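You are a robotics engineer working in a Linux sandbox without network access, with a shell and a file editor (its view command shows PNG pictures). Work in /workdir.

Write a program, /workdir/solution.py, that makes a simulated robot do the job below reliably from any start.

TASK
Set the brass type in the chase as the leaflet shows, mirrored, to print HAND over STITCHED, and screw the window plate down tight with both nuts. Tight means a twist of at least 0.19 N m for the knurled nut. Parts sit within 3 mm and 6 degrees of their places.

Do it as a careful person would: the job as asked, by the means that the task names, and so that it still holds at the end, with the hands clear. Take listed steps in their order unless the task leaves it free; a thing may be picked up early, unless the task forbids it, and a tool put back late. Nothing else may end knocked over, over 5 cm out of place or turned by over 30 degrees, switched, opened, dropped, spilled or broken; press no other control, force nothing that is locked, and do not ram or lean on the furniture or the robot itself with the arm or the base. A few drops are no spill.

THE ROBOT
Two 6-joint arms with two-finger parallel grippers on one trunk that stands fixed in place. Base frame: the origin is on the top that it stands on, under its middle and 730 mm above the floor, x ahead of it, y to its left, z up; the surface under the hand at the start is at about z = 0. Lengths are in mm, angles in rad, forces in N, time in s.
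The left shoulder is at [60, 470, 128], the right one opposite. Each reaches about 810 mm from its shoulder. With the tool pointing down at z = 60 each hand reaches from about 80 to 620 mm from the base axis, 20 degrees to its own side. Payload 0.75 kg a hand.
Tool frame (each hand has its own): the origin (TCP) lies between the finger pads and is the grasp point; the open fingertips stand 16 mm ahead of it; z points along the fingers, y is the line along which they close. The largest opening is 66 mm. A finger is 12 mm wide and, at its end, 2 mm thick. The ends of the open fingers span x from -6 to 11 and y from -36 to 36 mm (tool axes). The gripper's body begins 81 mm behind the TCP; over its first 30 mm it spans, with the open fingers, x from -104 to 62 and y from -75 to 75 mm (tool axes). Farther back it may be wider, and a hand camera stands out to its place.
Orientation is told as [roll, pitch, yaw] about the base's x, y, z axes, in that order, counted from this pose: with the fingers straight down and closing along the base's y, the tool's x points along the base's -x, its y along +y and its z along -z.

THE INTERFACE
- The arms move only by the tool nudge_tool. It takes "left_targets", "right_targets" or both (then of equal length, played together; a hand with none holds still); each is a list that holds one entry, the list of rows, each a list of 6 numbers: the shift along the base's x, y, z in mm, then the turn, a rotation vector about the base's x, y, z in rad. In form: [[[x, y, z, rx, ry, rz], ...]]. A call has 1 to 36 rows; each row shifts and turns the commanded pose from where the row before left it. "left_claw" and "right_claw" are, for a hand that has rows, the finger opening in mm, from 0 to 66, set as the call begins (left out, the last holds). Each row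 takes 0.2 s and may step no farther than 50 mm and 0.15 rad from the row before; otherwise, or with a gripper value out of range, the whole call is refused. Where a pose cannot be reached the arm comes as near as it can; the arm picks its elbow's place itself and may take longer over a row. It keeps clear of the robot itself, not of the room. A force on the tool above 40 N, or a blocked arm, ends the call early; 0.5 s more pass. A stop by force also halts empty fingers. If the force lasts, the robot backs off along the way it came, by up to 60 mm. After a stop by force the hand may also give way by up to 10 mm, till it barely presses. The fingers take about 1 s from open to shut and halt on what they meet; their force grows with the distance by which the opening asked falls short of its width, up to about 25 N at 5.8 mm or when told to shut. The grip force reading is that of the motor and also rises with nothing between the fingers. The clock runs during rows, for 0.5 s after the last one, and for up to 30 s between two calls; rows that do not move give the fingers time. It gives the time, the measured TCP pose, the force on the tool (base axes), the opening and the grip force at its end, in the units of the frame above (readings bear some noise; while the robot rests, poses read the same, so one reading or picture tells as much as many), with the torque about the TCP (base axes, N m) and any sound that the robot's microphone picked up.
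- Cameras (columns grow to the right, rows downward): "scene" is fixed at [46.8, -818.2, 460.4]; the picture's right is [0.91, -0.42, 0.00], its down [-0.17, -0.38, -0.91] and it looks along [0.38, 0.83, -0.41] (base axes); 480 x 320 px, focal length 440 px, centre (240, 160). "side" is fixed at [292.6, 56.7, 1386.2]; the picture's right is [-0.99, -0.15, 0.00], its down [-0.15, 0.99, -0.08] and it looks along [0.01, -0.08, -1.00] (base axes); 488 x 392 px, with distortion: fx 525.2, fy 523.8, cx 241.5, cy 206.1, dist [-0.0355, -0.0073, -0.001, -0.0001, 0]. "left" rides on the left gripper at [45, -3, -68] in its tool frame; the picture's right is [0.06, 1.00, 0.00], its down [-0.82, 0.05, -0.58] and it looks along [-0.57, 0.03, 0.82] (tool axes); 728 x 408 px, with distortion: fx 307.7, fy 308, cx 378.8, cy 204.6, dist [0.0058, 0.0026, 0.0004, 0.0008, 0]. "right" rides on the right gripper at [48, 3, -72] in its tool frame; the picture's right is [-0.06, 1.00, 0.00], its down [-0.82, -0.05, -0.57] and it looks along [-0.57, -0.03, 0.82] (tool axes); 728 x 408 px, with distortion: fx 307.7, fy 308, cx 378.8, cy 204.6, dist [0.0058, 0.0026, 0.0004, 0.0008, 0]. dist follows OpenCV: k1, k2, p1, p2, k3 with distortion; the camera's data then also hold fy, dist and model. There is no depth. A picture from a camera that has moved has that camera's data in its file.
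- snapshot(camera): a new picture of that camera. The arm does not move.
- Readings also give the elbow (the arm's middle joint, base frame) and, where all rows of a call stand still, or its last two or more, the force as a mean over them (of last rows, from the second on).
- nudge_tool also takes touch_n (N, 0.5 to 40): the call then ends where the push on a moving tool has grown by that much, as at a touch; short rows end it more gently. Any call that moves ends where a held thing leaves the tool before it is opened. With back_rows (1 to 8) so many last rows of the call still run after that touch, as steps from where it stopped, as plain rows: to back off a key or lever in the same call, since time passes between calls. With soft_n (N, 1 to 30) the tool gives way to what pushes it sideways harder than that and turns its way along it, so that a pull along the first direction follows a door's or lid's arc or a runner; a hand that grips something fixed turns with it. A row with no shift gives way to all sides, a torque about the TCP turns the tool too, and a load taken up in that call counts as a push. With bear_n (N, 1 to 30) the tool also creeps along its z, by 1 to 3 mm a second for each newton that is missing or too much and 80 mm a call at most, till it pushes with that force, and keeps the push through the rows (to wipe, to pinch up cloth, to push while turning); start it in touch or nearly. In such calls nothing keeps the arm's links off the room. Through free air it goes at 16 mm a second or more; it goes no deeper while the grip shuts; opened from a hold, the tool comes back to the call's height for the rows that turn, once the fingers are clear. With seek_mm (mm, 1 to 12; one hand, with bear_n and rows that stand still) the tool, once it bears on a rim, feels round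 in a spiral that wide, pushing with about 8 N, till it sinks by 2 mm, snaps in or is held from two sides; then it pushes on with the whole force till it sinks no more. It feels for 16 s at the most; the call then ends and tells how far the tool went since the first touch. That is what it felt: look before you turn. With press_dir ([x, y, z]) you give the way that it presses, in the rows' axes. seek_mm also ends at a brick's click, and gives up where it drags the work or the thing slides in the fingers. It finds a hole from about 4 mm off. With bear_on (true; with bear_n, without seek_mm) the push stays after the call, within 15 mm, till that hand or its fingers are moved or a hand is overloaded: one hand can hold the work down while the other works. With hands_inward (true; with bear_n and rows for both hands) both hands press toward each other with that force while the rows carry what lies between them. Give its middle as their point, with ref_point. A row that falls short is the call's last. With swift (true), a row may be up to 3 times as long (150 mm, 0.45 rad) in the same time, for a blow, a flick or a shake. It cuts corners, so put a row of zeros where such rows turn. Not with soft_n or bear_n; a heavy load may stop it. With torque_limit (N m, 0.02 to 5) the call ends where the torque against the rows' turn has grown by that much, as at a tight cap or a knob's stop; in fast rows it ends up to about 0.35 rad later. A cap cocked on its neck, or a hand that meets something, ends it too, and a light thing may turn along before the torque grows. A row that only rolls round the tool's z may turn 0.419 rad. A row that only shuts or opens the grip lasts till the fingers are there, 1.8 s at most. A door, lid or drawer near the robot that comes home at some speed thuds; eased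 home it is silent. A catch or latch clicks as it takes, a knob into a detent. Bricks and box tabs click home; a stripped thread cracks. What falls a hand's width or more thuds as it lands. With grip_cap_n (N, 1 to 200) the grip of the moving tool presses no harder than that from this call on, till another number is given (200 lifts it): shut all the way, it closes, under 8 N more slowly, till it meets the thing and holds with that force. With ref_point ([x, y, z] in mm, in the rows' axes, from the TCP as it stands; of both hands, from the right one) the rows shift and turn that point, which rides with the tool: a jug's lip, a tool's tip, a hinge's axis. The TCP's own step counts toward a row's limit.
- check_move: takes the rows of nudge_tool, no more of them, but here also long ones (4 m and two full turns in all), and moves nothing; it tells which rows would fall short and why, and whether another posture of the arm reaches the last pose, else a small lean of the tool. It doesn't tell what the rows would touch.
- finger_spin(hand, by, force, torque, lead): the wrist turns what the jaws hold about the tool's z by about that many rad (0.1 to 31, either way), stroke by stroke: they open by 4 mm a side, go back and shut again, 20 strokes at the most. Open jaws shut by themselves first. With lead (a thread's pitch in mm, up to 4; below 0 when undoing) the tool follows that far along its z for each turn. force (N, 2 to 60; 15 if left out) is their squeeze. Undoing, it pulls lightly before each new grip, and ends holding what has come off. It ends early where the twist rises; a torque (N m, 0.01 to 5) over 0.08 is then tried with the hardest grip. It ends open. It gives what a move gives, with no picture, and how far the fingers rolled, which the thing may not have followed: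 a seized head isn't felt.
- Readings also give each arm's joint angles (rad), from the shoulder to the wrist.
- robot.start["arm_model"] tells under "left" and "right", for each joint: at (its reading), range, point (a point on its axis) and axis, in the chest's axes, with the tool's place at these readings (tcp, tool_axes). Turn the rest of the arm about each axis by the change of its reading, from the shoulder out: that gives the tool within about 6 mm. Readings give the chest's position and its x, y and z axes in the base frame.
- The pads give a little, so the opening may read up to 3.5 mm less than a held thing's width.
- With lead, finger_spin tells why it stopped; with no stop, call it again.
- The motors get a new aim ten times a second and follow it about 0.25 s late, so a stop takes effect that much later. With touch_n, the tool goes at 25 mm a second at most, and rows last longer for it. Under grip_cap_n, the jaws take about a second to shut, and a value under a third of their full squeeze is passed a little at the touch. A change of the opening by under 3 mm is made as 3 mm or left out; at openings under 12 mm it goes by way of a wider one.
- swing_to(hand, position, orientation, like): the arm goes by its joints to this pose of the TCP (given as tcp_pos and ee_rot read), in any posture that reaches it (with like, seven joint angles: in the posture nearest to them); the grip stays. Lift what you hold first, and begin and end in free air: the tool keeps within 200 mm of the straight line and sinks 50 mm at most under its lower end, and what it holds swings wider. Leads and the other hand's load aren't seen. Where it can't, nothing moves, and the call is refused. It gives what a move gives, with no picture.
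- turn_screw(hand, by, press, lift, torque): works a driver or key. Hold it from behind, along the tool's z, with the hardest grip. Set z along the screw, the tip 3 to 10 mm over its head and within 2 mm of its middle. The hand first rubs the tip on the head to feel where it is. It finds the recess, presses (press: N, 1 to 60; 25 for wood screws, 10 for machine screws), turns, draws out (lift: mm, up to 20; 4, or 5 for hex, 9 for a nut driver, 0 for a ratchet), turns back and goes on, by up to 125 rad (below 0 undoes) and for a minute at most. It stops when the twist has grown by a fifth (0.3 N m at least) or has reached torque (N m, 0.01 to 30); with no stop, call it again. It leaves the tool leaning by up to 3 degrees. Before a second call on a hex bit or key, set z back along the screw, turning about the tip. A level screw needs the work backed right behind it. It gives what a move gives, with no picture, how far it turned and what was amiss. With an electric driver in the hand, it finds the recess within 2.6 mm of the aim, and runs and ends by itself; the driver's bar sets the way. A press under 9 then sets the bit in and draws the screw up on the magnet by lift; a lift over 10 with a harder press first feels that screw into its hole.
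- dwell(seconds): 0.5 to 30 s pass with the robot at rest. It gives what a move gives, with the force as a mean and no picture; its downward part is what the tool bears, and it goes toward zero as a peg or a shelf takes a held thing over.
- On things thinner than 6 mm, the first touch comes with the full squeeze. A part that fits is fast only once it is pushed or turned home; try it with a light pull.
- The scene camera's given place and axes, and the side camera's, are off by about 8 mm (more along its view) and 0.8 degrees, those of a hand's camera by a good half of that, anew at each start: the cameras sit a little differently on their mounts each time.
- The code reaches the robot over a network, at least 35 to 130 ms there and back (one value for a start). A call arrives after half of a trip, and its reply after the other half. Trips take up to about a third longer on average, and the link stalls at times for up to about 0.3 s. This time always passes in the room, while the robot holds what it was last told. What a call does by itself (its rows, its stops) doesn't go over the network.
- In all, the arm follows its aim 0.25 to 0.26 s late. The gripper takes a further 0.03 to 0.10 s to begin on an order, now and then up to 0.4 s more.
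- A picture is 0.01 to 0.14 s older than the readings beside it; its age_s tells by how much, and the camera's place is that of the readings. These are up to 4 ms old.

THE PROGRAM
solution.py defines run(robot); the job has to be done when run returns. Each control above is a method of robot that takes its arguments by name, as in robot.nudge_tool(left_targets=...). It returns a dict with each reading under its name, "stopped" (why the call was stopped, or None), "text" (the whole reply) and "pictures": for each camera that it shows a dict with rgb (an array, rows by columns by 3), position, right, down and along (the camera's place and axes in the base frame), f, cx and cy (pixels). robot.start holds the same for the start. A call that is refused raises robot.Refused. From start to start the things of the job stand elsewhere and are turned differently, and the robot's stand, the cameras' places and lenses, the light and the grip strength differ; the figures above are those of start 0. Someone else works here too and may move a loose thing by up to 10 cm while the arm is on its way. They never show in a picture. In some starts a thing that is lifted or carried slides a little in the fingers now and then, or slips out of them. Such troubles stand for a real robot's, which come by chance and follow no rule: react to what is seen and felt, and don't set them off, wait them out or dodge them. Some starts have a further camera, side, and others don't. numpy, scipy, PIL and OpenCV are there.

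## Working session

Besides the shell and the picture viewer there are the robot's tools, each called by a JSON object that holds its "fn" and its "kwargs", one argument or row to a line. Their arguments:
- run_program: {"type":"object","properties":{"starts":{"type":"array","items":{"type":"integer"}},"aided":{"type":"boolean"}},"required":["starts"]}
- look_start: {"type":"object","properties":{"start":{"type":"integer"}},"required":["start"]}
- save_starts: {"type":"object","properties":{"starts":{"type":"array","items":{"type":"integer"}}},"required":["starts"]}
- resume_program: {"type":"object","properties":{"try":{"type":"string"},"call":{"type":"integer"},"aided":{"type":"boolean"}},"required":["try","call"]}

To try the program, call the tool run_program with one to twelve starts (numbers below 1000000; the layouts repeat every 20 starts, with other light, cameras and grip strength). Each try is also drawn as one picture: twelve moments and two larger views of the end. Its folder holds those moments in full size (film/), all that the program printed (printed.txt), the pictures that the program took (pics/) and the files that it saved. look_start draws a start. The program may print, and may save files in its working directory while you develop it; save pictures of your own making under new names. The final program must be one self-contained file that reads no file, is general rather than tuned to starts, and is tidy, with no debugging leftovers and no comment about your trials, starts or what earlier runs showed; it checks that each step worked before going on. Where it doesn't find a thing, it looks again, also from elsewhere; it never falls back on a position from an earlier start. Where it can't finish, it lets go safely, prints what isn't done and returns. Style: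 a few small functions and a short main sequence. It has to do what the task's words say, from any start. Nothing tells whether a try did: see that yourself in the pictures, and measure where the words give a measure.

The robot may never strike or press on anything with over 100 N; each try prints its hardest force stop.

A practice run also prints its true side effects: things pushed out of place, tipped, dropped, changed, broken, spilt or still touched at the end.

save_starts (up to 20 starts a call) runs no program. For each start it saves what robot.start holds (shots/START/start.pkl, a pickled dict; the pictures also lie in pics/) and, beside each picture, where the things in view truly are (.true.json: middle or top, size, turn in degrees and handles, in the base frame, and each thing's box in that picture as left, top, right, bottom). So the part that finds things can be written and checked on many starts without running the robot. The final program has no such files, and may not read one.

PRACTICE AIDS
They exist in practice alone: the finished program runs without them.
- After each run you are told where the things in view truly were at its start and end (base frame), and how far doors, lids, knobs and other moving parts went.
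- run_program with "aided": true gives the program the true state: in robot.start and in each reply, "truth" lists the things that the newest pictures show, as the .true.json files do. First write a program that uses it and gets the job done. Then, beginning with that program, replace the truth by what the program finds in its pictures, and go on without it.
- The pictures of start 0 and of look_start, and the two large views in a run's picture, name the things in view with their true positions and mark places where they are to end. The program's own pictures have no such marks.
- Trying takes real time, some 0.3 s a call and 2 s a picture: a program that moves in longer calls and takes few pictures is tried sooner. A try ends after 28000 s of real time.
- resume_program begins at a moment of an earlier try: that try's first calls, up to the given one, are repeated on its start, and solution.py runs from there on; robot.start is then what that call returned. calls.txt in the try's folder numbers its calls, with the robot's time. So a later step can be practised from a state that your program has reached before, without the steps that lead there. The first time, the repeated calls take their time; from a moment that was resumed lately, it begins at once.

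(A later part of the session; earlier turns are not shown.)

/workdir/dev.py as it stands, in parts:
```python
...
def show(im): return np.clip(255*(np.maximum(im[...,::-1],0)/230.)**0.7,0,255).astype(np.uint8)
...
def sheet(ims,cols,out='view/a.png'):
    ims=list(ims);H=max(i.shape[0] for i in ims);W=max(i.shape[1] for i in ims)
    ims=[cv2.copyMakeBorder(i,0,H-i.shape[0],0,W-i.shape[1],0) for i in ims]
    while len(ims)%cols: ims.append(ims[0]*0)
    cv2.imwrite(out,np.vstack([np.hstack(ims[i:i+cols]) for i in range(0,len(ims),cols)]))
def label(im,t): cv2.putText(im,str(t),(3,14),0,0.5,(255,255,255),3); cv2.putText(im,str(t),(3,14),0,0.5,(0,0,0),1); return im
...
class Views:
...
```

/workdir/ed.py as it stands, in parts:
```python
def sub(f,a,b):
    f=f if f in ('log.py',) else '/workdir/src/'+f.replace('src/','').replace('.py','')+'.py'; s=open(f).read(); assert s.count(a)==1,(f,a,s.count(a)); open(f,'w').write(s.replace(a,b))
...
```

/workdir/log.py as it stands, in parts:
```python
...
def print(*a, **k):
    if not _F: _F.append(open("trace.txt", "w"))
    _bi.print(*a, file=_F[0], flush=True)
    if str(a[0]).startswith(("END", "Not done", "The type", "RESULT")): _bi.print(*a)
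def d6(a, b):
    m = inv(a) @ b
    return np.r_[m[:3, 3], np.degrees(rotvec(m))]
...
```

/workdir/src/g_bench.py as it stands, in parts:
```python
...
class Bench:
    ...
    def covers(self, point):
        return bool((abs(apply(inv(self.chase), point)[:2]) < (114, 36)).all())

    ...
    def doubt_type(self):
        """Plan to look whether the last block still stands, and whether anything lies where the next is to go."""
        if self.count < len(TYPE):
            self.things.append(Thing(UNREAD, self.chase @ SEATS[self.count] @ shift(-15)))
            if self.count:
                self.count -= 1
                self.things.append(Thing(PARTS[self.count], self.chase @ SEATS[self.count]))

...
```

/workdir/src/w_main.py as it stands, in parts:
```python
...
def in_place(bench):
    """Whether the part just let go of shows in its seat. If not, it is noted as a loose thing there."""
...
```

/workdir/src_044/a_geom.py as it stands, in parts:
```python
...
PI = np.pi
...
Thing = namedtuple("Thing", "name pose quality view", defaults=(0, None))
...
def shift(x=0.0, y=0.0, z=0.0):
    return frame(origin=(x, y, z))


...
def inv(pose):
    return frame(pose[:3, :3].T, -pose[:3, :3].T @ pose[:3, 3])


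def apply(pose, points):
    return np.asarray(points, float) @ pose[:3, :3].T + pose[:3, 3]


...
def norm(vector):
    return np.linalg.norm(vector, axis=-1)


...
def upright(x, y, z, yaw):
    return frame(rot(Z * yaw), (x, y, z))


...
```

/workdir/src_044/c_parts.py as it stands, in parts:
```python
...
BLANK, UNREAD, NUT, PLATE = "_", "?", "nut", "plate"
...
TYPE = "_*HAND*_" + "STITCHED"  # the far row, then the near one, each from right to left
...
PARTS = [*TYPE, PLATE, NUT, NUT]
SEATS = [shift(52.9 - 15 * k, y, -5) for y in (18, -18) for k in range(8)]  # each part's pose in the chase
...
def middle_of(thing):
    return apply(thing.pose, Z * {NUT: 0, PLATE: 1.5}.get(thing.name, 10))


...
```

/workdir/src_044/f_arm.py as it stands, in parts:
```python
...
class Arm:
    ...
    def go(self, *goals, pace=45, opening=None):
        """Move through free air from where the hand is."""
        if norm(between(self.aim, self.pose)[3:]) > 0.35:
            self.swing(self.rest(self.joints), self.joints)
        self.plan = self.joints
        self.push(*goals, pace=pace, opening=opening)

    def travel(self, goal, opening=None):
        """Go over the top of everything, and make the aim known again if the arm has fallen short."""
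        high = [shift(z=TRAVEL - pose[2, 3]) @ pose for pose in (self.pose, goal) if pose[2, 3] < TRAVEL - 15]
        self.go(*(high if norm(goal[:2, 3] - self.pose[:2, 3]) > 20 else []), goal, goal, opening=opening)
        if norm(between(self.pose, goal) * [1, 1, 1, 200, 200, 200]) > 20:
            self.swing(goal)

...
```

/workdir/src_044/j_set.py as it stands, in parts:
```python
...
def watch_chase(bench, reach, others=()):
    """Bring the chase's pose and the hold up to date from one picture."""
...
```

View /workdir/view/a.png

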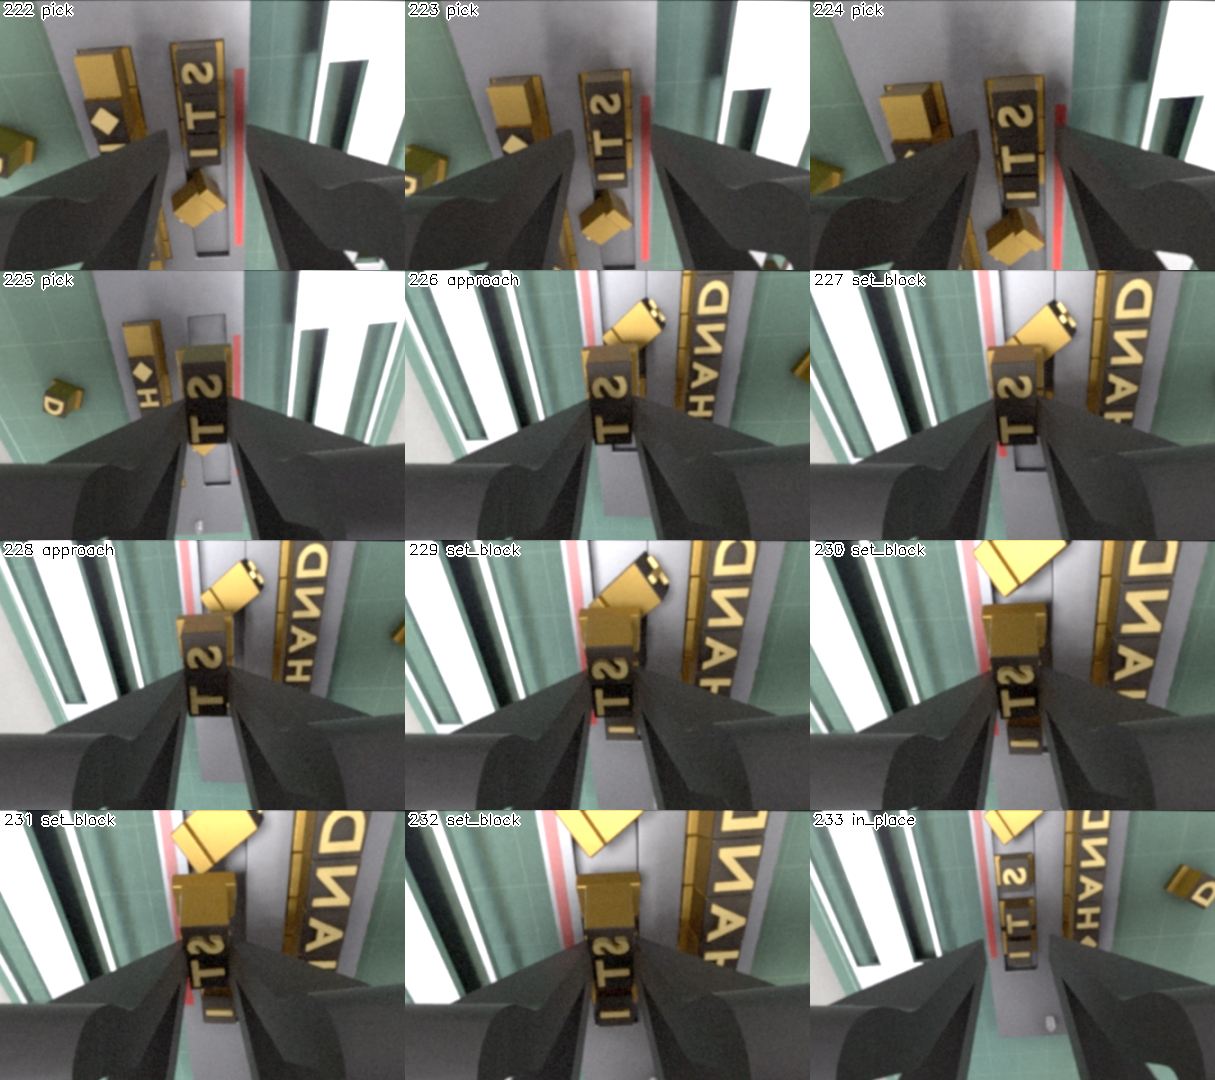

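```bash
cd /workdir && for s in 8 15 16 18; do echo "#### $s"; n=$(grep -n "DROP" runs/046_start$s/trace.txt | tail -1 | cut -d: -f1); tail -n +$n runs/046_start$s/trace.txt | grep -v "^    v[0-9]" | cut -c1-130 | head -32; done; cat src/e_find.py
```

```text
#### 8
   DROP 8 mode 2 at [-11.  -2.  30.]
   TROUBLE dropped
   DOUBT count 7
  sight v236 _ [264  86  35 -94] 0.00 -> _ [265  87  34 -94] 0.89
   VERIFIED 7
  SEARCH ['S', '?'] near [222.8 -15.4  21.2] view 237
  sight v257 _~-0.2 [283  59  14  82] 0.73 -> None
  SEARCH ['S', '?'] near [282.5  59.1  13.6] view 258
  sight v278 _~-0.1 [ 374 -272   18   26] 0.67 -> None
  SEARCH ['S', '?'] near [ 373.8 -272.3   17.6] view 279
  sight v299 ?~-1.0 [242  -2   6  72] 0.73 -> None
END the S block was not found within reach 8
RESULT count 8 drops 6
   TROUBLE None
END t=1280 calls 647 views 300 real 1947 cpu 220 mem 344
#### 15
   DROP 11 mode 1 at [-0.  3. 46.]
   TROUBLE dropped
   DOUBT count 10
  sight v262 I [354  28  35  91] 0.00 -> I [354  35  38  91] 0.61
  pick left skew 0.0 cost 0.31 direct 1 lean None op 28 x [  0.2 -10.    0.2] z [-0.3  0.2 10. ]
   TROUBLE the I block is not where it was
  sight v265 I [354  35  38  91] 0.61 -> I [354  27  37  91] 0.90
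   VERIFIED 10
  SEARCH ['T', '?'] near [354.3  12.5  25.2] view 266
  sight v286 _~-0.1 [479 223  13 117] 0.73 -> None
  SEARCH ['T', '?'] near [479.3 223.4  13.1] view 287
  SEARCH ['T', '?'] near [479.3 223.4  13.1] view 307
  sight v327 ?~-0.2 [ 362  -17   25 -143] 0.68 -> None
END the T block was not found within reach 11
RESULT count 11 drops 5
   TROUBLE None
END t=1321 calls 700 views 328 real 2107 cpu 235 mem 344
#### 16
   DROP 8 mode 2 at [-8. -5. 30.]
   TROUBLE dropped
   DOUBT count 7
  sight v143 _ [ 467   70   32 -108] 0.00 -> _ [464  71  29  71] 0.93
   VERIFIED 7
  sight v144 S [ 399  -10   25 -108] 0.00 -> None
  SEARCH ['S', '?'] near [398.7 -10.1  25. ] view 145
  sight v165 ?~-1.0 [409 -10  10  49] 0.68 -> None
  sight v166 _~-0.1 [491 310  13  94] 0.69 -> None
  SEARCH ['S', '?'] near [490.5 310.2  13. ] view 167
  sight v173 ?~-1.0 [523  68   5  68] 0.80 -> None
  sight v174 ?~-1.0 [521 314  11  91] 0.74 -> C [483 302  21 -77] 0.69
  sight v175 _~-0.2 [492 314   9  89] 0.65 -> None
  SEARCH ['S', '?'] near [491.7 314.    8.5] view 176
END the S block was not found within reach 8
RESULT count 8 drops 2
   TROUBLE None
END t=780 calls 417 views 196 real 1237 cpu 127 mem 351
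#### 18
   DROP 12 mode 2 at [-12.  -2.  30.]
   TROUBLE dropped
   DOUBT count 11
  sight v222 T [232  32  37 -90] 0.00 -> T [232  32  39 -90] 0.81
   VERIFIED 11
  sight v223 ?~-0.2 [247  63  37 -86] 0.88 -> ?~-1.0 [248  63  36  89] 0.92
  pick left skew 0.0 cost 6.73 direct 1 lean None op 28 x [ 9.8 -0.1 -2.2] z [2.2 0.  9.8]
   TROUBLE stopped in row 5 (left hand): the held thing left the tool; the commanded pose is now the measured one
   DOUBT count 11
  sight v226 T [233  32  37 -90] 0.00 -> T [232  32  38 -90] 0.82
   VERIFIED 11
  sight v227 ? [233  62  37 -90] 0.00 -> _~0.0 [232  83  35 178] 0.81
  sight v228 _~0.0 [232  83  35 178] 0.81 -> None
  SEARCH ['C', '?'] near [233.1  61.7  37. ] view 229
  sight v249 _~-0.2 [236  81  28 155] 0.83 -> None
  SEARCH ['C', '?'] near [236.1  81.1  27.5] view 250
  sight v252 ?~-1.0 [247  83   5 159] 0.84 -> None
  SEARCH ['C', '?'] near [247.4  82.7   5.1] view 253
END the C block was not found within reach 12
RESULT count 12 drops 6
   TROUBLE None
END t=1094 calls 582 views 273 real 1786 cpu 201 mem 337


# ---------------------------------------------------------------- finding things

LOOSE = np.array([10, 10, 10, 0.05, 0.05, 0.15])


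def find_mount(view, opening):
    """The camera's true pose in the hand's frame, from the fingers in its picture, and how well they fit."""
    shape = finger_shape(opening)
    local, normals, _ = expected_edges(view, shape, view.hand, [])
    shifts = grid(np.arange(-16, 17.0), np.arange(-12, 13.0), np.arange(-21, 22, 1.5))
    pixels = view.project(apply(view.hand, local + shifts[:, None]))
    light = cv2.GaussianBlur(np.log(view.rgb.mean(2) + 10), (0, 0), 1.5)
    score = np.minimum(sample(light, pixels + 3 * normals) - sample(light, pixels - 3 * normals), 0.5).mean(1)
    guess = view.hand @ shift(*shifts[score.argmax()])
    hand, share, _ = fit(view, shape, guess, [5, 5, 5, 0.003, 0.003, 0.003], spans=(6, 4, 2, 2))
    return inv(hand) @ view.pose, share


def resting_faces():
    """Each way that a block can rest: its name, the outline of the bright face on top, and its pose under that."""
    faces = [(name, rings, shift(z=-FACE)) for name, rings in GLYPHS.items() if rings]
    faces.append((BLANK, [BODY], shift(z=-body_top(BLANK))))
    for name in (UNREAD, BLANK):
        top = body_top(name)
        half = np.array([[0, 9.8], [5.2, 9.8], [5.2, 6.95], [top, 6.95]]) - (10, 0)
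        faces.append((name, [np.vstack([half * (1, -1), half[::-1]])], shift(-10, 0, -7.35) @ turn(Y * PI / 2)))
        droop = turn(X * (PI / 2 + np.arctan(2.9 / (top - 5.2))))
        faces.append((name, [box(-7.35, 7.35, -top / 2, top / 2)], droop @ shift(0, -7.5, -top / 2)))
    return faces + [(UNREAD, [FOOT], turn(X * PI))]


def face_templates():
    """Small pictures, a pixel to the millimetre, of each face at each turn, and the area in which each counts."""
    poses, pictures, areas = [], [], []
    for name, rings, pose in resting_faces():
        for angle in np.arange(36) * PI / 18:
            corners = [((ring @ rot(Z * angle)[:2, :2].T + 15) * 4 * 16 + 24).round().astype(np.int32) for ring in rings]
            face = cv2.fillPoly(np.zeros((124, 124), np.uint8), corners, 255, cv2.LINE_8, 4)
            area = cv2.dilate(face, cv2.getStructuringElement(cv2.MORPH_ELLIPSE, (23, 23)))
            poses.append((name, turn(Z * angle) @ pose))
            pictures.append(cv2.resize(cv2.GaussianBlur(face, (0, 0), 1.5), (31, 31), interpolation=cv2.INTER_AREA))
            areas.append(cv2.resize(area, (31, 31), interpolation=cv2.INTER_AREA) > 127)
    pictures, areas = (np.reshape(a, (len(poses), -1)).astype(np.float32) for a in (pictures, areas))
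    pictures -= (pictures * areas).sum(1, keepdims=True) / areas.sum(1, keepdims=True)
    return poses, unit(pictures * areas), areas


FACE_POSES, FACE_PICTURES, FACE_AREAS = face_templates()


def brass_spots(view):
    """The picture's brightness in brass, and the middles of the bright patches."""
    red, blue = view.rgb[..., 0], view.rgb[..., 2]
    brass = np.maximum(red - blue, 0) * red / 150
    peaks = cv2.dilate(brass, np.ones((17, 17), np.uint8))
    bright = (brass > 0.55 * peaks) & (peaks > 25) & (blue < 0.85 * red) & (view.hidden == 0)
    _, _, stats, middles = cv2.connectedComponentsWithStats(bright.astype(np.uint8))
    ground = view.on_level(middles, 30)
    distance = norm(ground - view.eye)
    slant = (ground - view.eye) @ view.pose[:3, 2] / distance
    area = stats[:, 4] * distance ** 3 * slant ** 3 / view.focal.prod() / (view.eye[2] - 30)
    keep = (area > 15) & (area < 750) & (distance < max(1.7 * (view.eye[2] - 30), 220))
    return brass, middles[keep][np.argsort(-area[keep])]


def block_guesses(view, brass, spot):
    """Names and poses of the blocks whose top face looks most like the patch, best first."""
    offsets, guesses = grid(np.arange(-3, 4.0), np.arange(-3, 4.0))[:, ::-1], []
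    for level in (17, 30, 43):
        middle = view.on_level(spot, level)
        patch = sample(brass, view.project(middle + grid(np.arange(-18, 19), np.arange(-18, 19), [0])[:, [1, 0, 2]]))
        windows = np.lib.stride_tricks.sliding_window_view(np.sqrt(patch + 5).reshape(37, 37), (31, 31)).reshape(49, -1)
        spread = windows ** 2 @ FACE_AREAS.T - (windows @ FACE_AREAS.T) ** 2 / FACE_AREAS.sum(1)
        match = windows @ FACE_PICTURES.T / np.sqrt(np.maximum(spread, 1))
        for k in np.argsort(-match.max(0))[:24]:
            name, pose = FACE_POSES[k]
            guesses.append((match[:, k].max(), name, shift(*middle + np.r_[offsets[match[:, k].argmax()], 0]) @ pose))
    guesses.sort(key=lambda guess: -guess[0])
    chosen = []
    for match, name, pose in guesses:
        if match > max(0.6, guesses[0][0] - 0.15) and not any(name == n and alike(name, pose, p) for _, n, p in chosen):
            chosen.append((match, name, pose))
    return chosen[:5]


def alike(name, a, b):
    """Whether a block is turned about the same way in both poses."""
    along_row = a[:3, 0] @ b[:3, 0]
    return a[:3, 2] @ b[:3, 2] > 0.8 and (abs(along_row) if name in HALF_WAY_ROUND else along_row) > 0.8


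def find_blocks(view, wanted):
    """The blocks in the picture, as far as wanted says so of their places."""
    brass, spots = brass_spots(view)
    found = []
    for spot in spots:
        known = cast(view.eye, view.rays([spot]), [(SHAPES[thing.name], thing.pose) for thing in found])[1][0]
        if known == GROUND and wanted(view.on_level(spot, 30)):
            results = []
            for match, name, guess in block_guesses(view, brass, spot):
                pose, share, count = fit(view, SHAPES[name], guess, LOOSE)
                if share > 0.55 and count > 40:
                    results.append(Thing(name, pose, (share + match) / 2, view))
            found += sorted(results, key=lambda thing: -thing.quality)[:1]
    return [way_round(view, thing) if thing.name == "S" else thing for thing in found]


def way_round(view, thing):
    """An S is not quite the same upside down: the way round in which its outline fits more evenly."""
    def misfit(guess):
        pose = fit(view, FACE_OF_S, guess, [3, 3, 3, .02, .02, .1], spans=(2, 2, 2))[0]
        local, normals, channel = expected_edges(view, FACE_OF_S, pose, [])
        if not len(local):
            return 1
        offset = find_edges(view, view.project(apply(pose, local)), normals, channel, 2)[0]
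        return np.minimum((offset - np.median(offset)) ** 2, 1).mean()

    return thing._replace(pose=min(thing.pose, thing.pose @ turn(Z * PI), key=misfit))


def dark_spots(view):
    """The picture's brightness as it sets a nut off from the mat, where it is grey, and the small black patches."""
    scale, spots = view.focal[0] / (view.eye[2] - 10), []
    light = cv2.GaussianBlur(-view.rgb @ CHANNELS[DARK].astype(np.float32), (0, 0), 1)
    around = cv2.morphologyEx(light, cv2.MORPH_CLOSE, np.ones((int(45 * scale),) * 2, np.uint8))
    red, green, blue = cv2.split(cv2.GaussianBlur(view.rgb, (0, 0), 1))
    grey = (red < 1.2 * blue + 4) & ((green < 1.15 * red + 3) | (light < 0.33 * around))
    grey = np.float32(grey & (around > 20) & (view.hidden == 0))
    for level in (0.68, 0.45, 0.3):
        black = grey * (light < level * around)
        density = cv2.GaussianBlur(black, (0, 0), 7 * scale)
        peaks = (density > 0.22) & (density == cv2.dilate(density, np.ones((int(25 * scale),) * 2, np.uint8)))
        spots += [spot for spot in cv2.connectedComponentsWithStats(peaks.astype(np.uint8))[3][1:]
                  if view.shows(spot + circle(11 * scale)).all() and sample(black, spot + circle(24 * scale)).mean() < 0.35
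                  and all(norm(spot - other) > 1.5 * scale for other in spots)]
    return light, grey, np.reshape(spots, (-1, 2))


def find_nuts(view, wanted):
    """The nuts in the picture, flat, leaning or on edge: grey within their outline, and darker all round than beyond."""
    light, grey, spots = dark_spots(view)
    results, found, even = [], [], copy.copy(view)
    even.rgb = 70 * np.log1p(view.rgb / 15)  # shadows weigh less
    for middle in filter(wanted, view.on_level(spots, 15)):
        for yaw, tilt in [(0, 0), *grid(np.arange(6) * PI / 3, [0.8]), *grid(np.arange(6) * PI / 6, [PI / 2])]:
            guess = upright(*middle, yaw) @ turn(Y * tilt)
            pose, share, _ = fit(even, SHAPES[NUT], guess, [10, 10, 10, .2, .2, .2], spans=(5, 3, 2))
            if share > 0.5 and -40 < pose[2, 3] < 70:
                nut = Thing(NUT, pose @ turn(X * PI * (pose[2, 2] < 0)), 0, view)
                ring = outline(view.silhouette(nut), 0, 1.0)
                ring, step = ring[:, :2], ring[:, 3:5] @ [[0, 2], [-2, 0]] * view.focal[0] / norm(middle - view.eye)
                inside, outside = sample(light, ring + step), sample(light, ring - step)
                contrast = ((outside > 1.25 * inside) & view.shows(ring)).mean()
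                dark = np.percentile(inside, 30) < min(0.6 * np.median(outside), 36)
                if dark and sample(grey, ring + 1.5 * step).mean() > 0.75:
                    results.append(nut._replace(quality=(share + 2 * contrast) / 3 + 0.03 * stands(nut)))
    for nut in sorted(results, key=lambda nut: -nut.quality):
        if nut.quality > 0.8 and all(apart(nut, other) > 20 for other in found):
            found.append(nut)
    return found


def find_flat(views, shape):
    """The chase or the plate, by its outline against the mat: its pose and how well it fits."""
    spots = grid(np.arange(-140, 141, 2), np.arange(-140, 141, 2), [-5000])
    solid = np.float32(cast(Z * 5000, unit(spots), [(shape, np.eye(4))])[1] != GROUND).reshape(141, 141)
    rim = cv2.dilate(solid, np.ones((11, 11), np.uint8)) - solid
    pattern = rim / rim.sum() - solid / solid.sum()
    turned = {angle: cv2.warpAffine(pattern, cv2.getRotationMatrix2D((70, 70), np.degrees(angle), 1), (141, 141))
              for angle in np.arange(45) * PI / 45}
    table, guesses = grid(np.arange(-40, 700, 2), np.arange(-500, 500, 2), [30]).reshape(370, 500, 3), []
    for view in views:
        mat = view.mat(table).astype(np.float32)
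        for angle, pattern in turned.items():
            _, score, _, (column, row) = cv2.minMaxLoc(cv2.matchTemplate(mat, pattern, cv2.TM_CCORR))
            guesses.append((score, view, upright(*table[row + 70, column + 70], angle)))
    guesses.sort(key=lambda guess: -guess[0])
    results = [locate(view, shape, guess @ turn(Z * half), 12) for _, view, guess in guesses[:4] for half in (0, PI)]
    return max(results, key=lambda result: result[1] * result[2])[:2]


def locate(view, shape, guess, reach, others=()):
    """Fit a long, level shape that lies within reach of the guess."""
    spread, step = [reach] * 3 + [.01 + reach / 500] * 3, min(3, reach / 4)
    if reach <= 2:
        return fit(view, shape, guess, spread, others, (3, 2, 2))
    guesses = search(view, shape, guess, (reach, reach, min(reach, 12)), step, np.r_[-1, 0, 1] * step / 70, others)
    results = [fit(view, shape, guess, spread, others, (6, 4, 3)) for guess in guesses[:1 + 3 * (reach > 12)]]
    return fit(view, shape, max(results, key=lambda result: result[1] * result[2])[0], spread, others, (3, 2, 2))
```

```bash
cd /workdir && cat dev.py | head -60; cat > /tmp/m.py <<'E'
from dev import *
items=[("046_start8",[236,299]),("046_start15",[262,265,327]),("046_start16",[143,144,165]),("046_start18",[223,227,228,249]),("046_start4",[112,113,156]),("046_start9",[174,175,187])]
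ims=[]
for r,idx in items:
    V=Views(r)
    for i in idx: ims.append(label(cv2.resize(show(V[i].rgb)[:330,150:600],None,fx=0.7,fy=0.7,interpolation=cv2.INTER_AREA),f'{r[4:]} {i}'))
sheet(ims,5)
E
./py /tmp/m.py
```

```text
import glob,pickle,time
for _f in sorted(glob.glob('/workdir/src/[a-w]_*.py')): exec(compile(open(_f).read(),_f,'exec'))
np.set_printoptions(precision=2,suppress=True,linewidth=190)
def show(im): return np.clip(255*(np.maximum(im[...,::-1],0)/230.)**0.7,0,255).astype(np.uint8)
def draw(v,bodies,box=None,sc=4,others=()):
    if box is None:
        c=v.project(bodies[0][1][:3,3]).astype(int); box=(c[0]-45,c[1]-45,c[0]+45,c[1]+45)
    x0,y0,x1,y1=box; im=cv2.copyMakeBorder(show(v.rgb),300,300,300,300,0)[max(0,y0+300):y1+300,max(0,x0+300):x1+300]
    if im.shape[:2]!=(y1-y0,x1-x0): im=np.zeros((y1-y0,x1-x0,3),np.uint8)
    im=cv2.resize(im,None,fx=sc,fy=sc,interpolation=cv2.INTER_CUBIC)
    for i,(sh,p) in enumerate(bodies):
        l,n,ch=expected_edges(v,sh,p,[b for j,b in enumerate(bodies) if j!=i]+list(others))
        for u,c in zip((v.project(apply(p,l))-[x0,y0]+.5)*sc-.5,ch): cv2.circle(im,tuple((u*16).astype(int)),16 if sc>1.5 else 8,[(255,255,0),(255,0,0),(0,255,255),(0,255,0),(0,0,255)][c],-1,cv2.LINE_AA,4)
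    return im
def sheet(ims,cols,out='view/a.png'):
    ims=list(ims);H=max(i.shape[0] for i in ims);W=max(i.shape[1] for i in ims)
    ims=[cv2.copyMakeBorder(i,0,H-i.shape[0],0,W-i.shape[1],0) for i in ims]
    while len(ims)%cols: ims.append(ims[0]*0)
    cv2.imwrite(out,np.vstack([np.hstack(ims[i:i+cols]) for i in range(0,len(ims),cols)]))
def label(im,t): cv2.putText(im,str(t),(3,14),0,0.5,(255,255,255),3); cv2.putText(im,str(t),(3,14),0,0.5,(0,0,0),1); return im
def read_hand(r,h): return frame(Rotation.from_euler('xyz',r[h+'_ee_rot']).as_matrix(),r[h+'_tcp_pos'])
def old_views(s):
    L=pickle.load(open(f'runs/006_start{s}/log.pkl','rb')); st=L[0]['o']; out=[]; M={}
    given={h:inv(read_hand(st,h))@camera_pose(st['pictures'][h]) for h in HANDS}
    for l in L:
        if l['kind']=='snap' and l['tag']=='op66':
            h=l['h']; p=l['o']['pictures'][h]; M[h],q=find_mount(View(p,camera_pose(p)@inv(given[h]),given[h]),l['rd'][h+'_opening'])
    for l in L:
        if l['kind']=='snap':
            h=l['h']; p=l['o']['pictures'][h]; v=View(p,camera_pose(p)@inv(given[h]),M[h]).hide_fingers(l['rd'][h+'_opening']); v.tag=l['tag']; v.h=h; out.append(v)
    return st,out,M
def tname(n): return '_' if 'blank' in n else '*' if 'loz' in n else n[7].upper()
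def d6(a,b):
    m=inv(a)@b; return np.r_[m[:3,3],np.degrees(rotvec(m))]
class Views:
    def __init__(s,run):
        d=(glob.glob(f'/workdir/runs/{run}/') or glob.glob(f'/workdir/runs/{run}*/'))[0]; s.L=pickle.load(open(d+'log.pkl','rb'))
        s.fs=sorted((f for f in glob.glob(d+'pics/*.png') if not f.split('/')[-1].startswith('000')),key=lambda f:int(f.split('/')[-1].split('_')[0])); s.fs=s.fs[max(0,len(s.fs)-s.L[-1]['snap']-1):]
    def __len__(s): return len(s.L)
    def __getitem__(s,i):
        l=s.L[i]; v=View({**l['pic'],'rgb':cv2.imdecode(l['pic']['rgb'],1) if l['pic']['rgb'] is not None else np.ascontiguousarray(cv2.imread(s.fs[l['snap']])[...,::-1])},l['hand'],l['mount']).hide_fingers(l['op']); v.tag=l['tag']; v.h=l['h']; v.op=l['op']; v.l=l; return v
```

View /workdir/view/a.png

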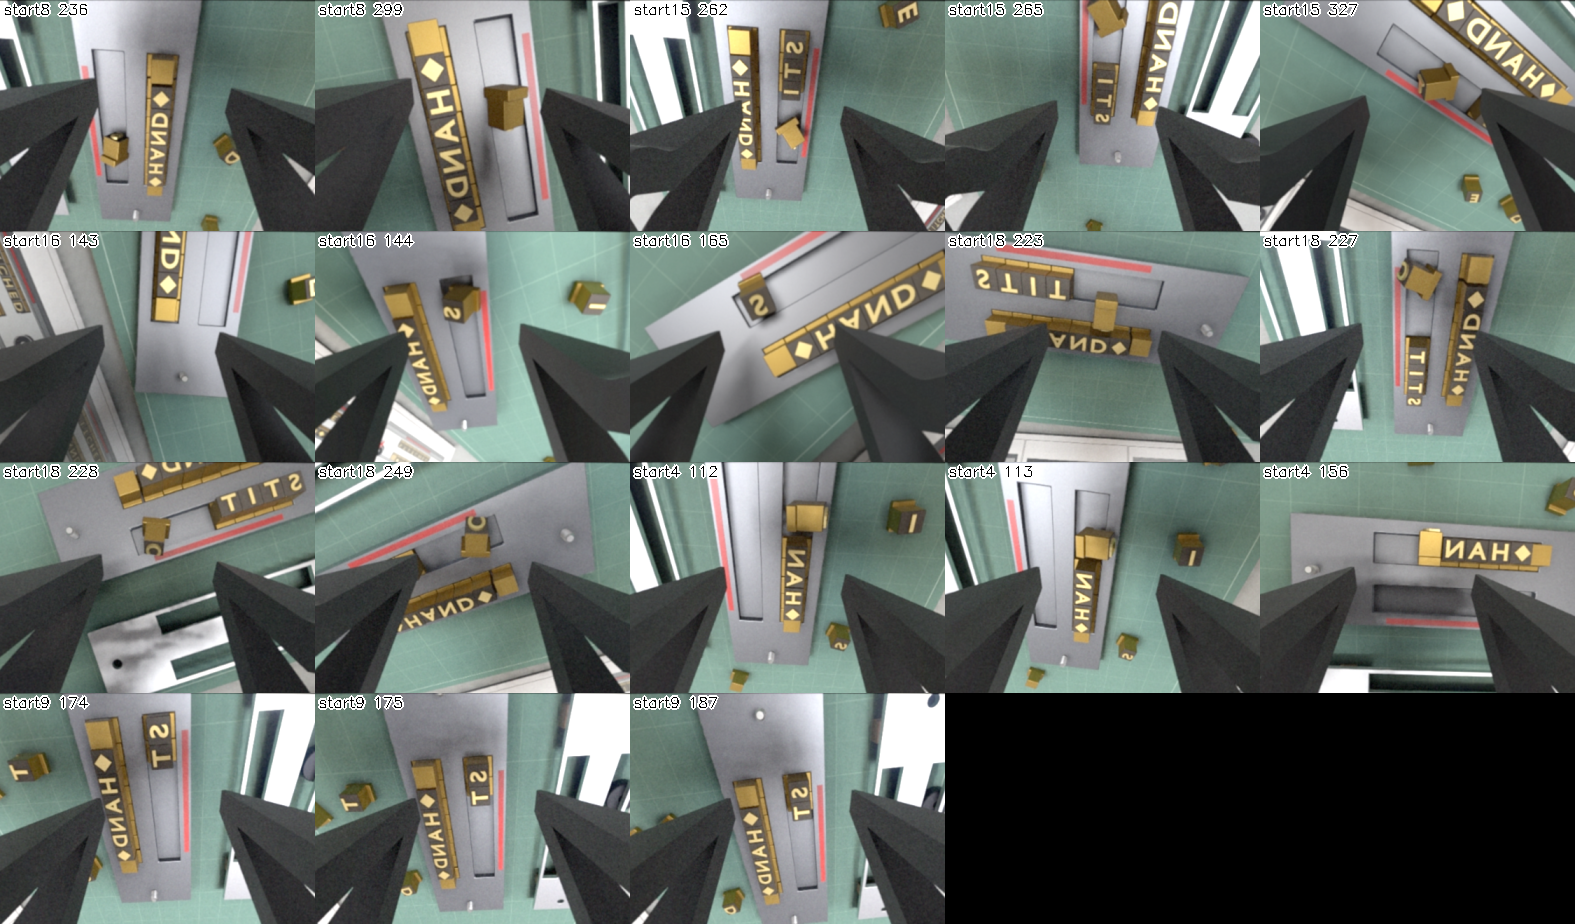

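```bash
cd /workdir && cat > /tmp/c.py <<'E'
import glob,re
tot=ok=0
for f in sorted(glob.glob('runs/046_start*/trace.txt')):
    L=[l.rstrip() for l in open(f) if not re.match(r'    v\d',l)]
    for i,l in enumerate(L):
        if 'DOUBT' in l and i+2<len(L):
            tot+=1
            if 'VERIFIED' in L[i+2]: ok+=1
            else:
                print(f[5:-10],l.strip())
                for m in L[i+1:i+7]:
                    print('      ',m[:110])
                    if 'VERIFIED' in m or m.startswith('=='): break
print(tot,ok)
E
./py /tmp/c.py
```

```text
046_start0 DOUBT count 6
         sight v89 * [354 -26  39 -90] 0.00 -> * [355 -28  43 -89] 0.67
         pick right skew 0.0 cost 0.35 direct 1 lean None op 28 x [-0.1 10.  -0. ] z [ 0.1  0.  10. ]
          held v92 op 13.3 off [ 1.4 -0.1  0.4  0.3  0.2 -0.3]
          TROUBLE something lies in the way
         ASIDE v97 * [420 -80  26  60] 1.00
          DOUBT count 5
046_start0 DOUBT count 5
         sight v98 D [355 -41  39 -89] 0.00 -> _~-0.1 [351 -25  37 103] 0.74
         sight v99 _~-0.1 [351 -25  37 103] 0.74 -> _~-0.1 [350 -22  28  93] 0.83
         pick right skew 0.0 cost 7.61 direct 1 lean None op 28 x [-0.2 -8.5 -5.3] z [-0.1 -5.3  8.5]
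          held v102 op 18.3 off [ 3.  -0.7 -1.8  0.5  0.7 -2.3]
         ASIDE v103 _ [ 420 -120   26   60] 1.00
         sight v104 D [336 156  27  25] 0.90 -> D [343 158  25  26] 0.95
046_start0 DOUBT count 9
         sight v196 T [ 317 -101   37  -90] 0.00 -> T [ 318 -101   41  -89] 0.71
         pick right skew 0.0 cost 0.31 direct 1 lean None op 28 x [-0.1 10.  -0.1] z [-0.1  0.1 10. ]
          TROUBLE the T block is not where it was
         sight v199 T [ 318 -101   41  -89] 0.71 -> T [ 317 -101   38  -89] 0.83
          VERIFIED 9
046_start0 DOUBT count 10
         sight v221 I [318 -86  37 -90] 0.00 -> I [319 -91  40 -90] 0.54
         pick right skew 0.0 cost 0.27 direct 1 lean None op 28 x [-0.1 10.  -0. ] z [ 0.  0. 10.]
          held v225 op 13.3 off [ 0.7  0.   0.8 -0.2  0.7 -0.5]
          TROUBLE something lies in the way
          IN PLACE True [ 1.  -0.1 -0.2 -0.4 -0.7  0.2] q 0.85/102
          VERIFIED 10
046_start0 DOUBT count 11
         sight v306 T [319 -70  38 -90] 0.00 -> T [319 -71  41 -90] 0.74
         pick right skew 0.0 cost 0.39 direct 1 lean None op 28 x [-0.  10.  -0.1] z [-0.1  0.1 10. ]
          TROUBLE the T block is not where it was
         sight v310 T [319 -71  41 -90] 0.74 -> T [318 -72  37 -89] 0.84
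          VERIFIED 11
046_start1 DOUBT count 8
         sight v168 S [278 -50  36 -91] 0.00 -> S [279 -47  37 -91] 0.79
         sight v169 S [279 -47  37 -91] 0.79 -> S [278 -49  39 -91] 0.82
          VERIFIED 8
046_start1 DOUBT count 9
         sight v254 T [279 -48  37 -89] 0.00 -> T [279 -34  39 -91] 0.78
         pick right skew 0.0 cost 0.28 direct 1 lean None op 28 x [ 0.1 10.   0.2] z [-0.2 -0.2 10. ]
          TROUBLE the T block is not where it was
         sight v256 T [279 -34  39 -91] 0.78 -> None
         sight v257 T [373 -52  25  61] 0.88 -> T [375 -53  26  61] 0.91
         pick right skew 0.0 cost 0.14 direct 1 lean None op 28 x [4.9 8.7 0.5] z [-0.2 -0.4 10. ]
046_start1 DOUBT count 8
         sight v288 S [276 -86  35 -89] 0.00 -> S [276 -82  41 -88] 0.54
         pick right skew 0.0 cost 0.62 direct 1 lean None op 28 x [ 0.4 -9.9 -1.2] z [ 0.  -1.2  9.9]
          held v292 op 12.9 off [-0.3 -0.1  0.9 -0.  -0.1  0.1]
          TROUBLE something lies in the way
          TROUBLE stopped in row 1 (right hand): the force on the tool passed its limit at 40 N (the readings are fro
          TROUBLE stopped in row 4 (right hand): the force on the tool passed its limit at 42 N (the readings are fro
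046_start10 DOUBT count 6
         sight v157 * [260 104  48 -89] 0.00 -> None
         sight v158 ? [260 134  51 -89] 0.00 -> None
         SEARCH ['*', '?'] near [259.7 133.7  50.7] view 159
         sight v160 ?~-0.2 [ 320  -77   17 -112] 0.79 -> _~-0.2 [ 297  -62   19 -117] 0.97
         sight v161 _~-0.2 [ 297  -62   19 -117] 0.97 -> _~-0.3 [ 295  -58   22 -115] 0.93
         sight v162 _~-0.3 [ 295  -58   22 -115] 0.93 -> ?~-1.0 [298 -63  17  63] 0.93
046_start10 DOUBT count 5
         sight v189 D [268  70  37 -85] 0.00 -> None
         sight v190 ? [266 100  38 -85] 0.00 -> I [316  93  25 133] 0.93
         sight v191 D [343  70  24 -60] 0.93 -> D [341  61  25 -60] 0.94
         pick left skew 0.0 cost 0.01 direct 1 lean None op 28 x [ 5.  -8.7 -0.1] z [ 0.1 -0.  10. ]
          held v194 op 12.9 off [ 0.7 -0.1  3.5  0.3 -0.1  0.1]
          IN PLACE True [ 0.6 -0.4 -0.4 -0.3 -0.6  0.1] q 0.91/127
046_start10 DOUBT count 7
         sight v232 _ [275 118  30 -92] 0.00 -> None
         sight v233 ? [236  29  24 -92] 0.00 -> None
         SEARCH ['_', '?'] near [235.6  29.5  24.5] view 234
         sight v245 _ [278 114  26  94] 0.77 -> _~-0.2 [265 110   7  95] 0.76
         sight v246 _~-0.2 [265 110   7  95] 0.76 -> _ [271 100  34  96] 0.83
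         sight v247 _ [271 100  34  96] 0.83 -> _ [268  98  39  94] 0.75
046_start10 DOUBT count 6
         sight v256 * [269  85  37 -85] 0.00 -> None
         sight v257 ? [266 115  37 -85] 0.00 -> I [320  92  25 134] 0.94
         sight v258 ?~0.1 [ 234    5   36 -152] 0.78 -> ?~-0.2 [233  10  32 -89] 0.92
         pick left skew 0.0 cost 7.69 direct 1 lean None op 28 x [-8.5 -0.2 -5.3] z [-5.3 -0.1  8.5]
          held v262 op 13.9 off [ 0.3 -0.   2.2  2.1  1.9  1.7]
         ASIDE v266 ? [320  20  25  -3] 1.00
046_start12 DOUBT count 4
          TEXT 485.7 None ['left hand out of reach, approached as far as the arm can: row 5 (row 5: the arm is stretc
          TROUBLE it found no way there; nothing moved
          TEXT 491.4 None ['left hand out of reach, approached as far as the arm can: row 5 (row 5: the arm is stretc
         sight v113 N [289  10  36  93] 0.00 -> N [289   8  35  92] 0.83
          VERIFIED 4
046_start12 DOUBT count 9
         sight v274 T [323  57  35  93] 0.00 -> T [325  62  37  93] 0.63
         pick left skew 0.0 cost 0.35 direct 1 lean None op 28 x [  0.5 -10.   -0.1] z [-0.3 -0.1 10. ]
          TROUBLE the T block is not where it was
         sight v277 T [325  62  37  93] 0.63 -> T [324  59  33  93] 0.78
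          VERIFIED 9
046_start12 DOUBT count 10
       END DEV TIME CAP 10
       RESULT count 10 drops 9
          TROUBLE None
       END t=1457 calls 768 views 313 real 2307 cpu 243 mem 346
046_start15 DOUBT count 10
         sight v262 I [354  28  35  91] 0.00 -> I [354  35  38  91] 0.61
         pick left skew 0.0 cost 0.31 direct 1 lean None op 28 x [  0.2 -10.    0.2] z [-0.3  0.2 10. ]
          TROUBLE the I block is not where it was
         sight v265 I [354  35  38  91] 0.61 -> I [354  27  37  91] 0.90
          VERIFIED 10
046_start16 DOUBT count 6
         sight v100 * [ 451   54   35 -104] 0.00 -> * [ 456   63   32 -107] 0.81
         pick left skew 0.0 cost 1.76 direct 1 lean None op 28 x [-2.9 -9.1  3.1] z [0.5 3.1 9.5]
          held v104 op 13.0 off [-0.7 -0.1 -1.2  0.9 -0.3  1.2]
          IN PLACE True [-0.2 -0.3 -0.1 -0.6 -0.5  1.2] q 0.75/98
          VERIFIED 6
046_start18 DOUBT count 7
         sight v105 _ [269  91  38 -90] 0.00 -> _~-0.1 [269  91  38  88] 0.72
         pick left skew 0.0 cost 3.48 direct 0 lean 0.0 op 37 x [ -0.3 -10.   -0. ] z [-0.  0. 10.]
          TROUBLE the blank is not where it was
         sight v108 _~-0.1 [269  91  38  88] 0.72 -> _ [269  93  36  90] 0.77
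          VERIFIED 7
046_start18 DOUBT count 9
         sight v151 T [230   2  37 -90] 0.00 -> T [231   3  42 -91] 0.53
         sight v152 T [231   3  42 -91] 0.53 -> ?~-0.0 [231  18  39  85] 0.75
         sight v153 ?~-0.0 [231  18  39  85] 0.75 -> ?~-0.2 [229  17  36  89] 0.82
         pick left skew 0.0 cost 7.37 direct 1 lean None op 28 x [ 8.5 -0.1 -5.3] z [ 5.3 -0.1  8.5]
          TROUBLE the hand does not get to the block
         sight v160 ?~-0.2 [229  17  36  89] 0.82 -> ?~-0.2 [233  18  39 -91] 0.96
046_start3 DOUBT count 9
         sight v327 T [281 -37  35 -94] 0.00 -> T [280 -37  37 -94] 0.73
         pick right skew 0.0 cost 0.33 direct 1 lean None op 28 x [ 0.7 10.   0. ] z [-0.2 -0.  10. ]
          held v330 op 12.9 off [ 0.2  0.2 -0.1 -0.2  0.3 -0.5]
       END DEV TIME CAP 9
       RESULT count 9 drops 4
          TROUBLE None
046_start4 DOUBT count 4
         sight v139 N [273  56  30 -92] 0.00 -> N [279  58  22 -91] 0.57
         pick left skew 0.0 cost 6.57 direct 1 lean None op 23 x [ 0.2  9.9 -1.4] z [-0.5  1.4  9.9]
          TROUBLE the N block is not where it was
         sight v141 N [279  58  22 -91] 0.57 -> N [270  57  28 -92] 0.61
          VERIFIED 4
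046_start4 DOUBT count 4
         sight v155 N [273  55  30 -92] 0.00 -> ?~-0.2 [279  69  36 -92] 0.88
         sight v156 ?~-0.2 [279  69  36 -92] 0.88 -> ?~-0.2 [276  60  39 -92] 0.90
         pick left skew 0.0 cost 2.72 direct 1 lean None op 24 x [-8.5  0.4 -5.3] z [-5.3  0.2  8.5]
          TROUBLE the hand does not get to the block
         sight v163 ?~-0.2 [276  60  39 -92] 0.90 -> ?~-0.2 [277  60  39 -93] 0.91
         pick left skew 0.0 cost 4.52 direct 1 lean None op 24 x [-8.5  0.4 -5.3] z [-5.3  0.3  8.5]
046_start6 DOUBT count 3
          TEXT 258.7 None ['right hand out of reach, approached as far as the arm can: row 5 (row 5: the arm is stret
         sight v68 A [268  44  33 -90] 0.00 -> A [268  44  33 -89] 0.89
          VERIFIED 3
046_start6 DOUBT count 4
         sight v104 N [268  59  33 -90] 0.00 -> N [268  58  36  90] 0.74
         pick left skew 0.0 cost 0.30 direct 1 lean None op 28 x [ 0.  10.   0.2] z [ 0.2 -0.2 10. ]
          held v108 op 13.0 off [ 0.4 -0.  -1.   0.2 -0.8  0.6]
          TROUBLE something lies in the way
          TROUBLE something lies in the way
          IN PLACE True [ 0.1 -0.3 -0.4 -0.6 -1.   0.1] q 0.82/126
046_start6 DOUBT count 5
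          TEXT 625.0 None ['right hand out of reach, approached as far as the arm can: row 5 (row 5: the arm is stret
         sight v146 D [268  73  34 -89] 0.00 -> D [268  74  33 -90] 0.86
          VERIFIED 5
046_start6 DOUBT count 5
         sight v165 D [269  72  34 -90] 0.00 -> D [268  72  34 -90] 0.74
         sight v166 D [268  72  34 -90] 0.74 -> D [268  73  32 -91] 0.67
         pick left skew 0.5 cost 4.36 direct 1 lean None op 34 x [ 4.7 -8.8  0.3] z [-0.2  0.3 10. ]
          held v169 op 13.0 off [-0.6 -0.1 -1.8  0.6 -7.3 -0.7]
          IN PLACE True [ 0.4 -0.2 -0.2 -0.4 -0.9  0.2] q 0.97/135
          VERIFIED 5
046_start9 DOUBT count 6
         sight v85 * [263 102  38 -89] 0.00 -> None
         sight v86 ? [263 132  40 -89] 0.00 -> _ [267 120  39  98] 0.91
         pick left skew 0.0 cost 0.33 direct 1 lean None op 28 x [-1.4  9.9  0.3] z [ 0.1 -0.3 10. ]
          held v90 op 13.0 off [ 0.1  0.   1.  -0.5  0.4  0.1]
         ASIDE v91 _ [340  80  25 -60] 1.00
         sight v92 * [272  90  39 -92] 0.82 -> * [273  90  37  88] 0.78
046_start9 DOUBT count 8
         sight v173 S [228   5  36 -89] 0.00 -> None
         sight v174 ? [228  35  37 -89] 0.00 -> T [229  24  36 -88] 0.75
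         sight v175 S [229  10  35 -88] 0.79 -> S [229  10  37 -88] 0.81
          VERIFIED 8
91 63
```

```bash
cd /workdir && cat > /tmp/e.py <<'E'
from ed import sub
sub('g_bench','''    def doubt_type(self):
        """Plan to look whether the last block still stands, and whether anything lies where the next is to go."""
        if self.count < len(TYPE):
            self.things.append(Thing(UNREAD, self.chase @ SEATS[self.count] @ shift(-15)))
            if self.count:
                self.count -= 1
                self.things.append(Thing(PARTS[self.count], self.chase @ SEATS[self.count]))

''','')
sub('g_bench','self.things, self.failed, self.troubles = [], [], 0','self.things, self.failed, self.troubles, self.seat_in_doubt = [], [], 0, False')
sub('i_move','''        arm.held = None
        if norm(below - bench.chase[:3, 3]) < 200:
            bench.doubt_type()
''','''        arm.held, bench.seat_in_doubt = None, bench.covers(below, 25)
''')
sub('g_bench','''    def covers(self, point):
        return bool((abs(apply(inv(self.chase), point)[:2]) < (114, 36)).all())
''','''    def covers(self, point, margin=0):
        return bool((abs(apply(inv(self.chase), point)[:2]) - margin < (114, 36)).all())
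''')
sub('w_main','''def ready(bench):''','''def fallen_in(bench):
    """Whether the next block has fallen right into its seat. If not, whatever lies there is fetched first."""
    hands = [bench.chase @ SEATS[bench.count] @ upright(0, 0, 85, yaw) for yaw in (0, PI)]
    bench.arm.travel(min(hands, key=bench.arm.strain), 50)
    watch_chase(bench, 33)
    bench.seat_in_doubt = False
    return in_place(bench)


def ready(bench):''')
sub('w_main','''    if not (bench.arm.held or bench.on_stud):
        grip = find''','''    if not (bench.arm.held or bench.on_stud):
        if bench.seat_in_doubt and name in TYPE and fallen_in(bench):
            return True
        grip = find''')
sub('w_main','''            if tried or bench.troubles:
                bench.doubt_type()
''','''            bench.seat_in_doubt = tried or bench.troubles > 0
''')
sub('w_main','''    goal, last_survey = bench.count + 1, bench.surveys + 7
''','''    last_survey = bench.surveys + 7
''')
sub('w_main','''                bench.count += 1
            if bench.count == goal:
                return
''','''                bench.count += 1
                return
''')
E
./py /tmp/e.py; sed -i '/doubt_type/d;/VERIFIED/d' log.py; echo '_wrap("fallen_in", None, lambda r, b: "   FALLEN IN %s v%d" % (r, len(LOG) - 1))' >> log.py
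grep -n "TYPE =\|PARTS =\|SEATS\b.*=" src/c_parts.py; cat > /tmp/c.py <<'E'
from dev import *
n=0
for d in sorted(glob.glob('runs/04[45]_start*/')):
    import __main__
    S=pickle.load(open(d+'states.pkl','rb'))
    for s in S:
        for name,pose,q in s['things']:
            t=Thing(name,pose,q)
            if name not in (NUT,PLATE) and (abs(apply(inv(s['chase']),middle_of(t))[:2])<(114,36)).all(): print(d,s['count'],name,round(q,2),apply(inv(s['chase']),middle_of(t)).round(),round(pose[2,2],1))
V=Views('045_start54')
for l in V.L:
    if l['tag']=='in_place' and l['count']<16: print(l['count'],d6(l['chase']@SEATS[l['count']],l['hand']).round())
E
./py /tmp/c.py
```

```text
26:TYPE = "_*HAND*_" + "STITCHED"  # the far row, then the near one, each from right to left
28:PARTS = [*TYPE, PLATE, NUT, NUT]
29:SEATS = [shift(52.9 - 15 * k, y, -5) for y in (18, -18) for k in range(8)]  # each part's pose in the chase
30:SEATS += [shift(z=2.7), shift(STUD, 0, 10.7), shift(-STUD, 0, 10.7)]
runs/044_start48/ 8 _ 0.7 [ 76.  18. -30.] 1.0
runs/044_start48/ 9 _ 0.7 [ 75.  19. -26.] 1.0
runs/044_start48/ 10 _ 0.7 [ 75.  18. -27.] 1.0
runs/044_start48/ 11 _ 0.7 [ 75.  18. -27.] 1.0
runs/044_start48/ 12 _ 0.7 [ 76.  18. -25.] 1.0
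runs/044_start48/ 13 _ 0.7 [ 77.  22. -27.] 1.0
runs/044_start48/ 14 _ 0.7 [ 77.  24. -26.] 1.0
runs/044_start48/ 15 _ 0.7 [ 77.  26. -27.] 1.0
runs/044_start48/ 16 _ 0.7 [ 76.  27. -27.] 1.0
runs/044_start48/ 17 _ 0.7 [ 78.  22. -26.] 1.0
runs/044_start48/ 18 _ 0.7 [ 97.  15. -25.] 1.0
runs/045_start52/ 1 _ 0 [45. 15. -6.] 1.0
runs/045_start52/ 2 _ 0 [45. 15. -6.] 1.0
runs/045_start52/ 3 _ 0 [46. 16. -6.] 1.0
runs/045_start52/ 3 ? 0.84 [11. 14. -1.] -1.0
runs/045_start53/ 12 ? 0.7 [88.  5.  3.] -1.0
runs/045_start53/ 13 ? 0.7 [87.  4.  4.] -1.0
runs/045_start53/ 14 ? 0.7 [85.  6.  9.] -1.0
runs/045_start53/ 15 ? 0.7 [86.  3.  6.] -1.0
runs/045_start56/ 9 ? 0.76 [ 41.  -1. -18.] -1.0
runs/045_start56/ 10 ? 0.76 [ 40.  -0. -18.] -1.0
runs/045_start56/ 11 ? 0.76 [43.  6. -4.] -1.0
runs/045_start56/ 12 ? 0.76 [ 44.  -2. -11.] -1.0
runs/045_start62/ 7 _ 0.71 [59. 14. -7.] 1.0
runs/045_start62/ 8 _ 0.71 [63. 14. -9.] 1.0
runs/045_start62/ 9 _ 0.71 [62. 14. -6.] 1.0
runs/045_start62/ 10 _ 0.71 [62. 14. -6.] 1.0
runs/045_start62/ 11 _ 0.71 [64. 16. -6.] 1.0
runs/045_start62/ 12 _ 0.71 [61. 14. -5.] 1.0
runs/045_start62/ 13 _ 0.71 [64. 17. -6.] 1.0
runs/045_start62/ 14 _ 0.71 [64. 17. -6.] 1.0
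runs/045_start62/ 15 _ 0.71 [64. 17. -6.] 1.0
runs/045_start62/ 16 _ 0.71 [63. 17. -6.] 1.0
runs/045_start62/ 17 _ 0.71 [64. 16. -7.] 1.0
runs/045_start62/ 18 _ 0.71 [59. 12. -6.] 1.0
0 [-24.  -2.  84.   0. -21.   0.]
1 [10. -1. 83. -0. 10.  1.]
2 [-12.  -0.  85.   1. -12.   0.]
3 [ 3. -0. 80. -1. -1. -0.]
4 [  15.   -1.   83.  -30.   -1. -177.]
5 [-0. -2. 82.  0. -1.  0.]
6 [  26.    0.   77.  -53.   -1. -172.]
7 [  26.    1.   73.  -51.   -1. -172.]
8 [  -5.   -1.   83.   -1.   -1. -180.]
9 [  -5.    1.   81.   -2.   -1. -180.]
10 [ 1. -3. 85.  1.  0.  0.]
11 [10. -3. 85. -0. 11.  0.]
12 [ 1. -1. 83. -0. -1. -0.]
13 [-27.  -0.  83.  -0. -21.   0.]
14 [-2. -2. 83. -0. -1.  0.]
15 [ 0. -1. 82. -0. -1. -0.]
```

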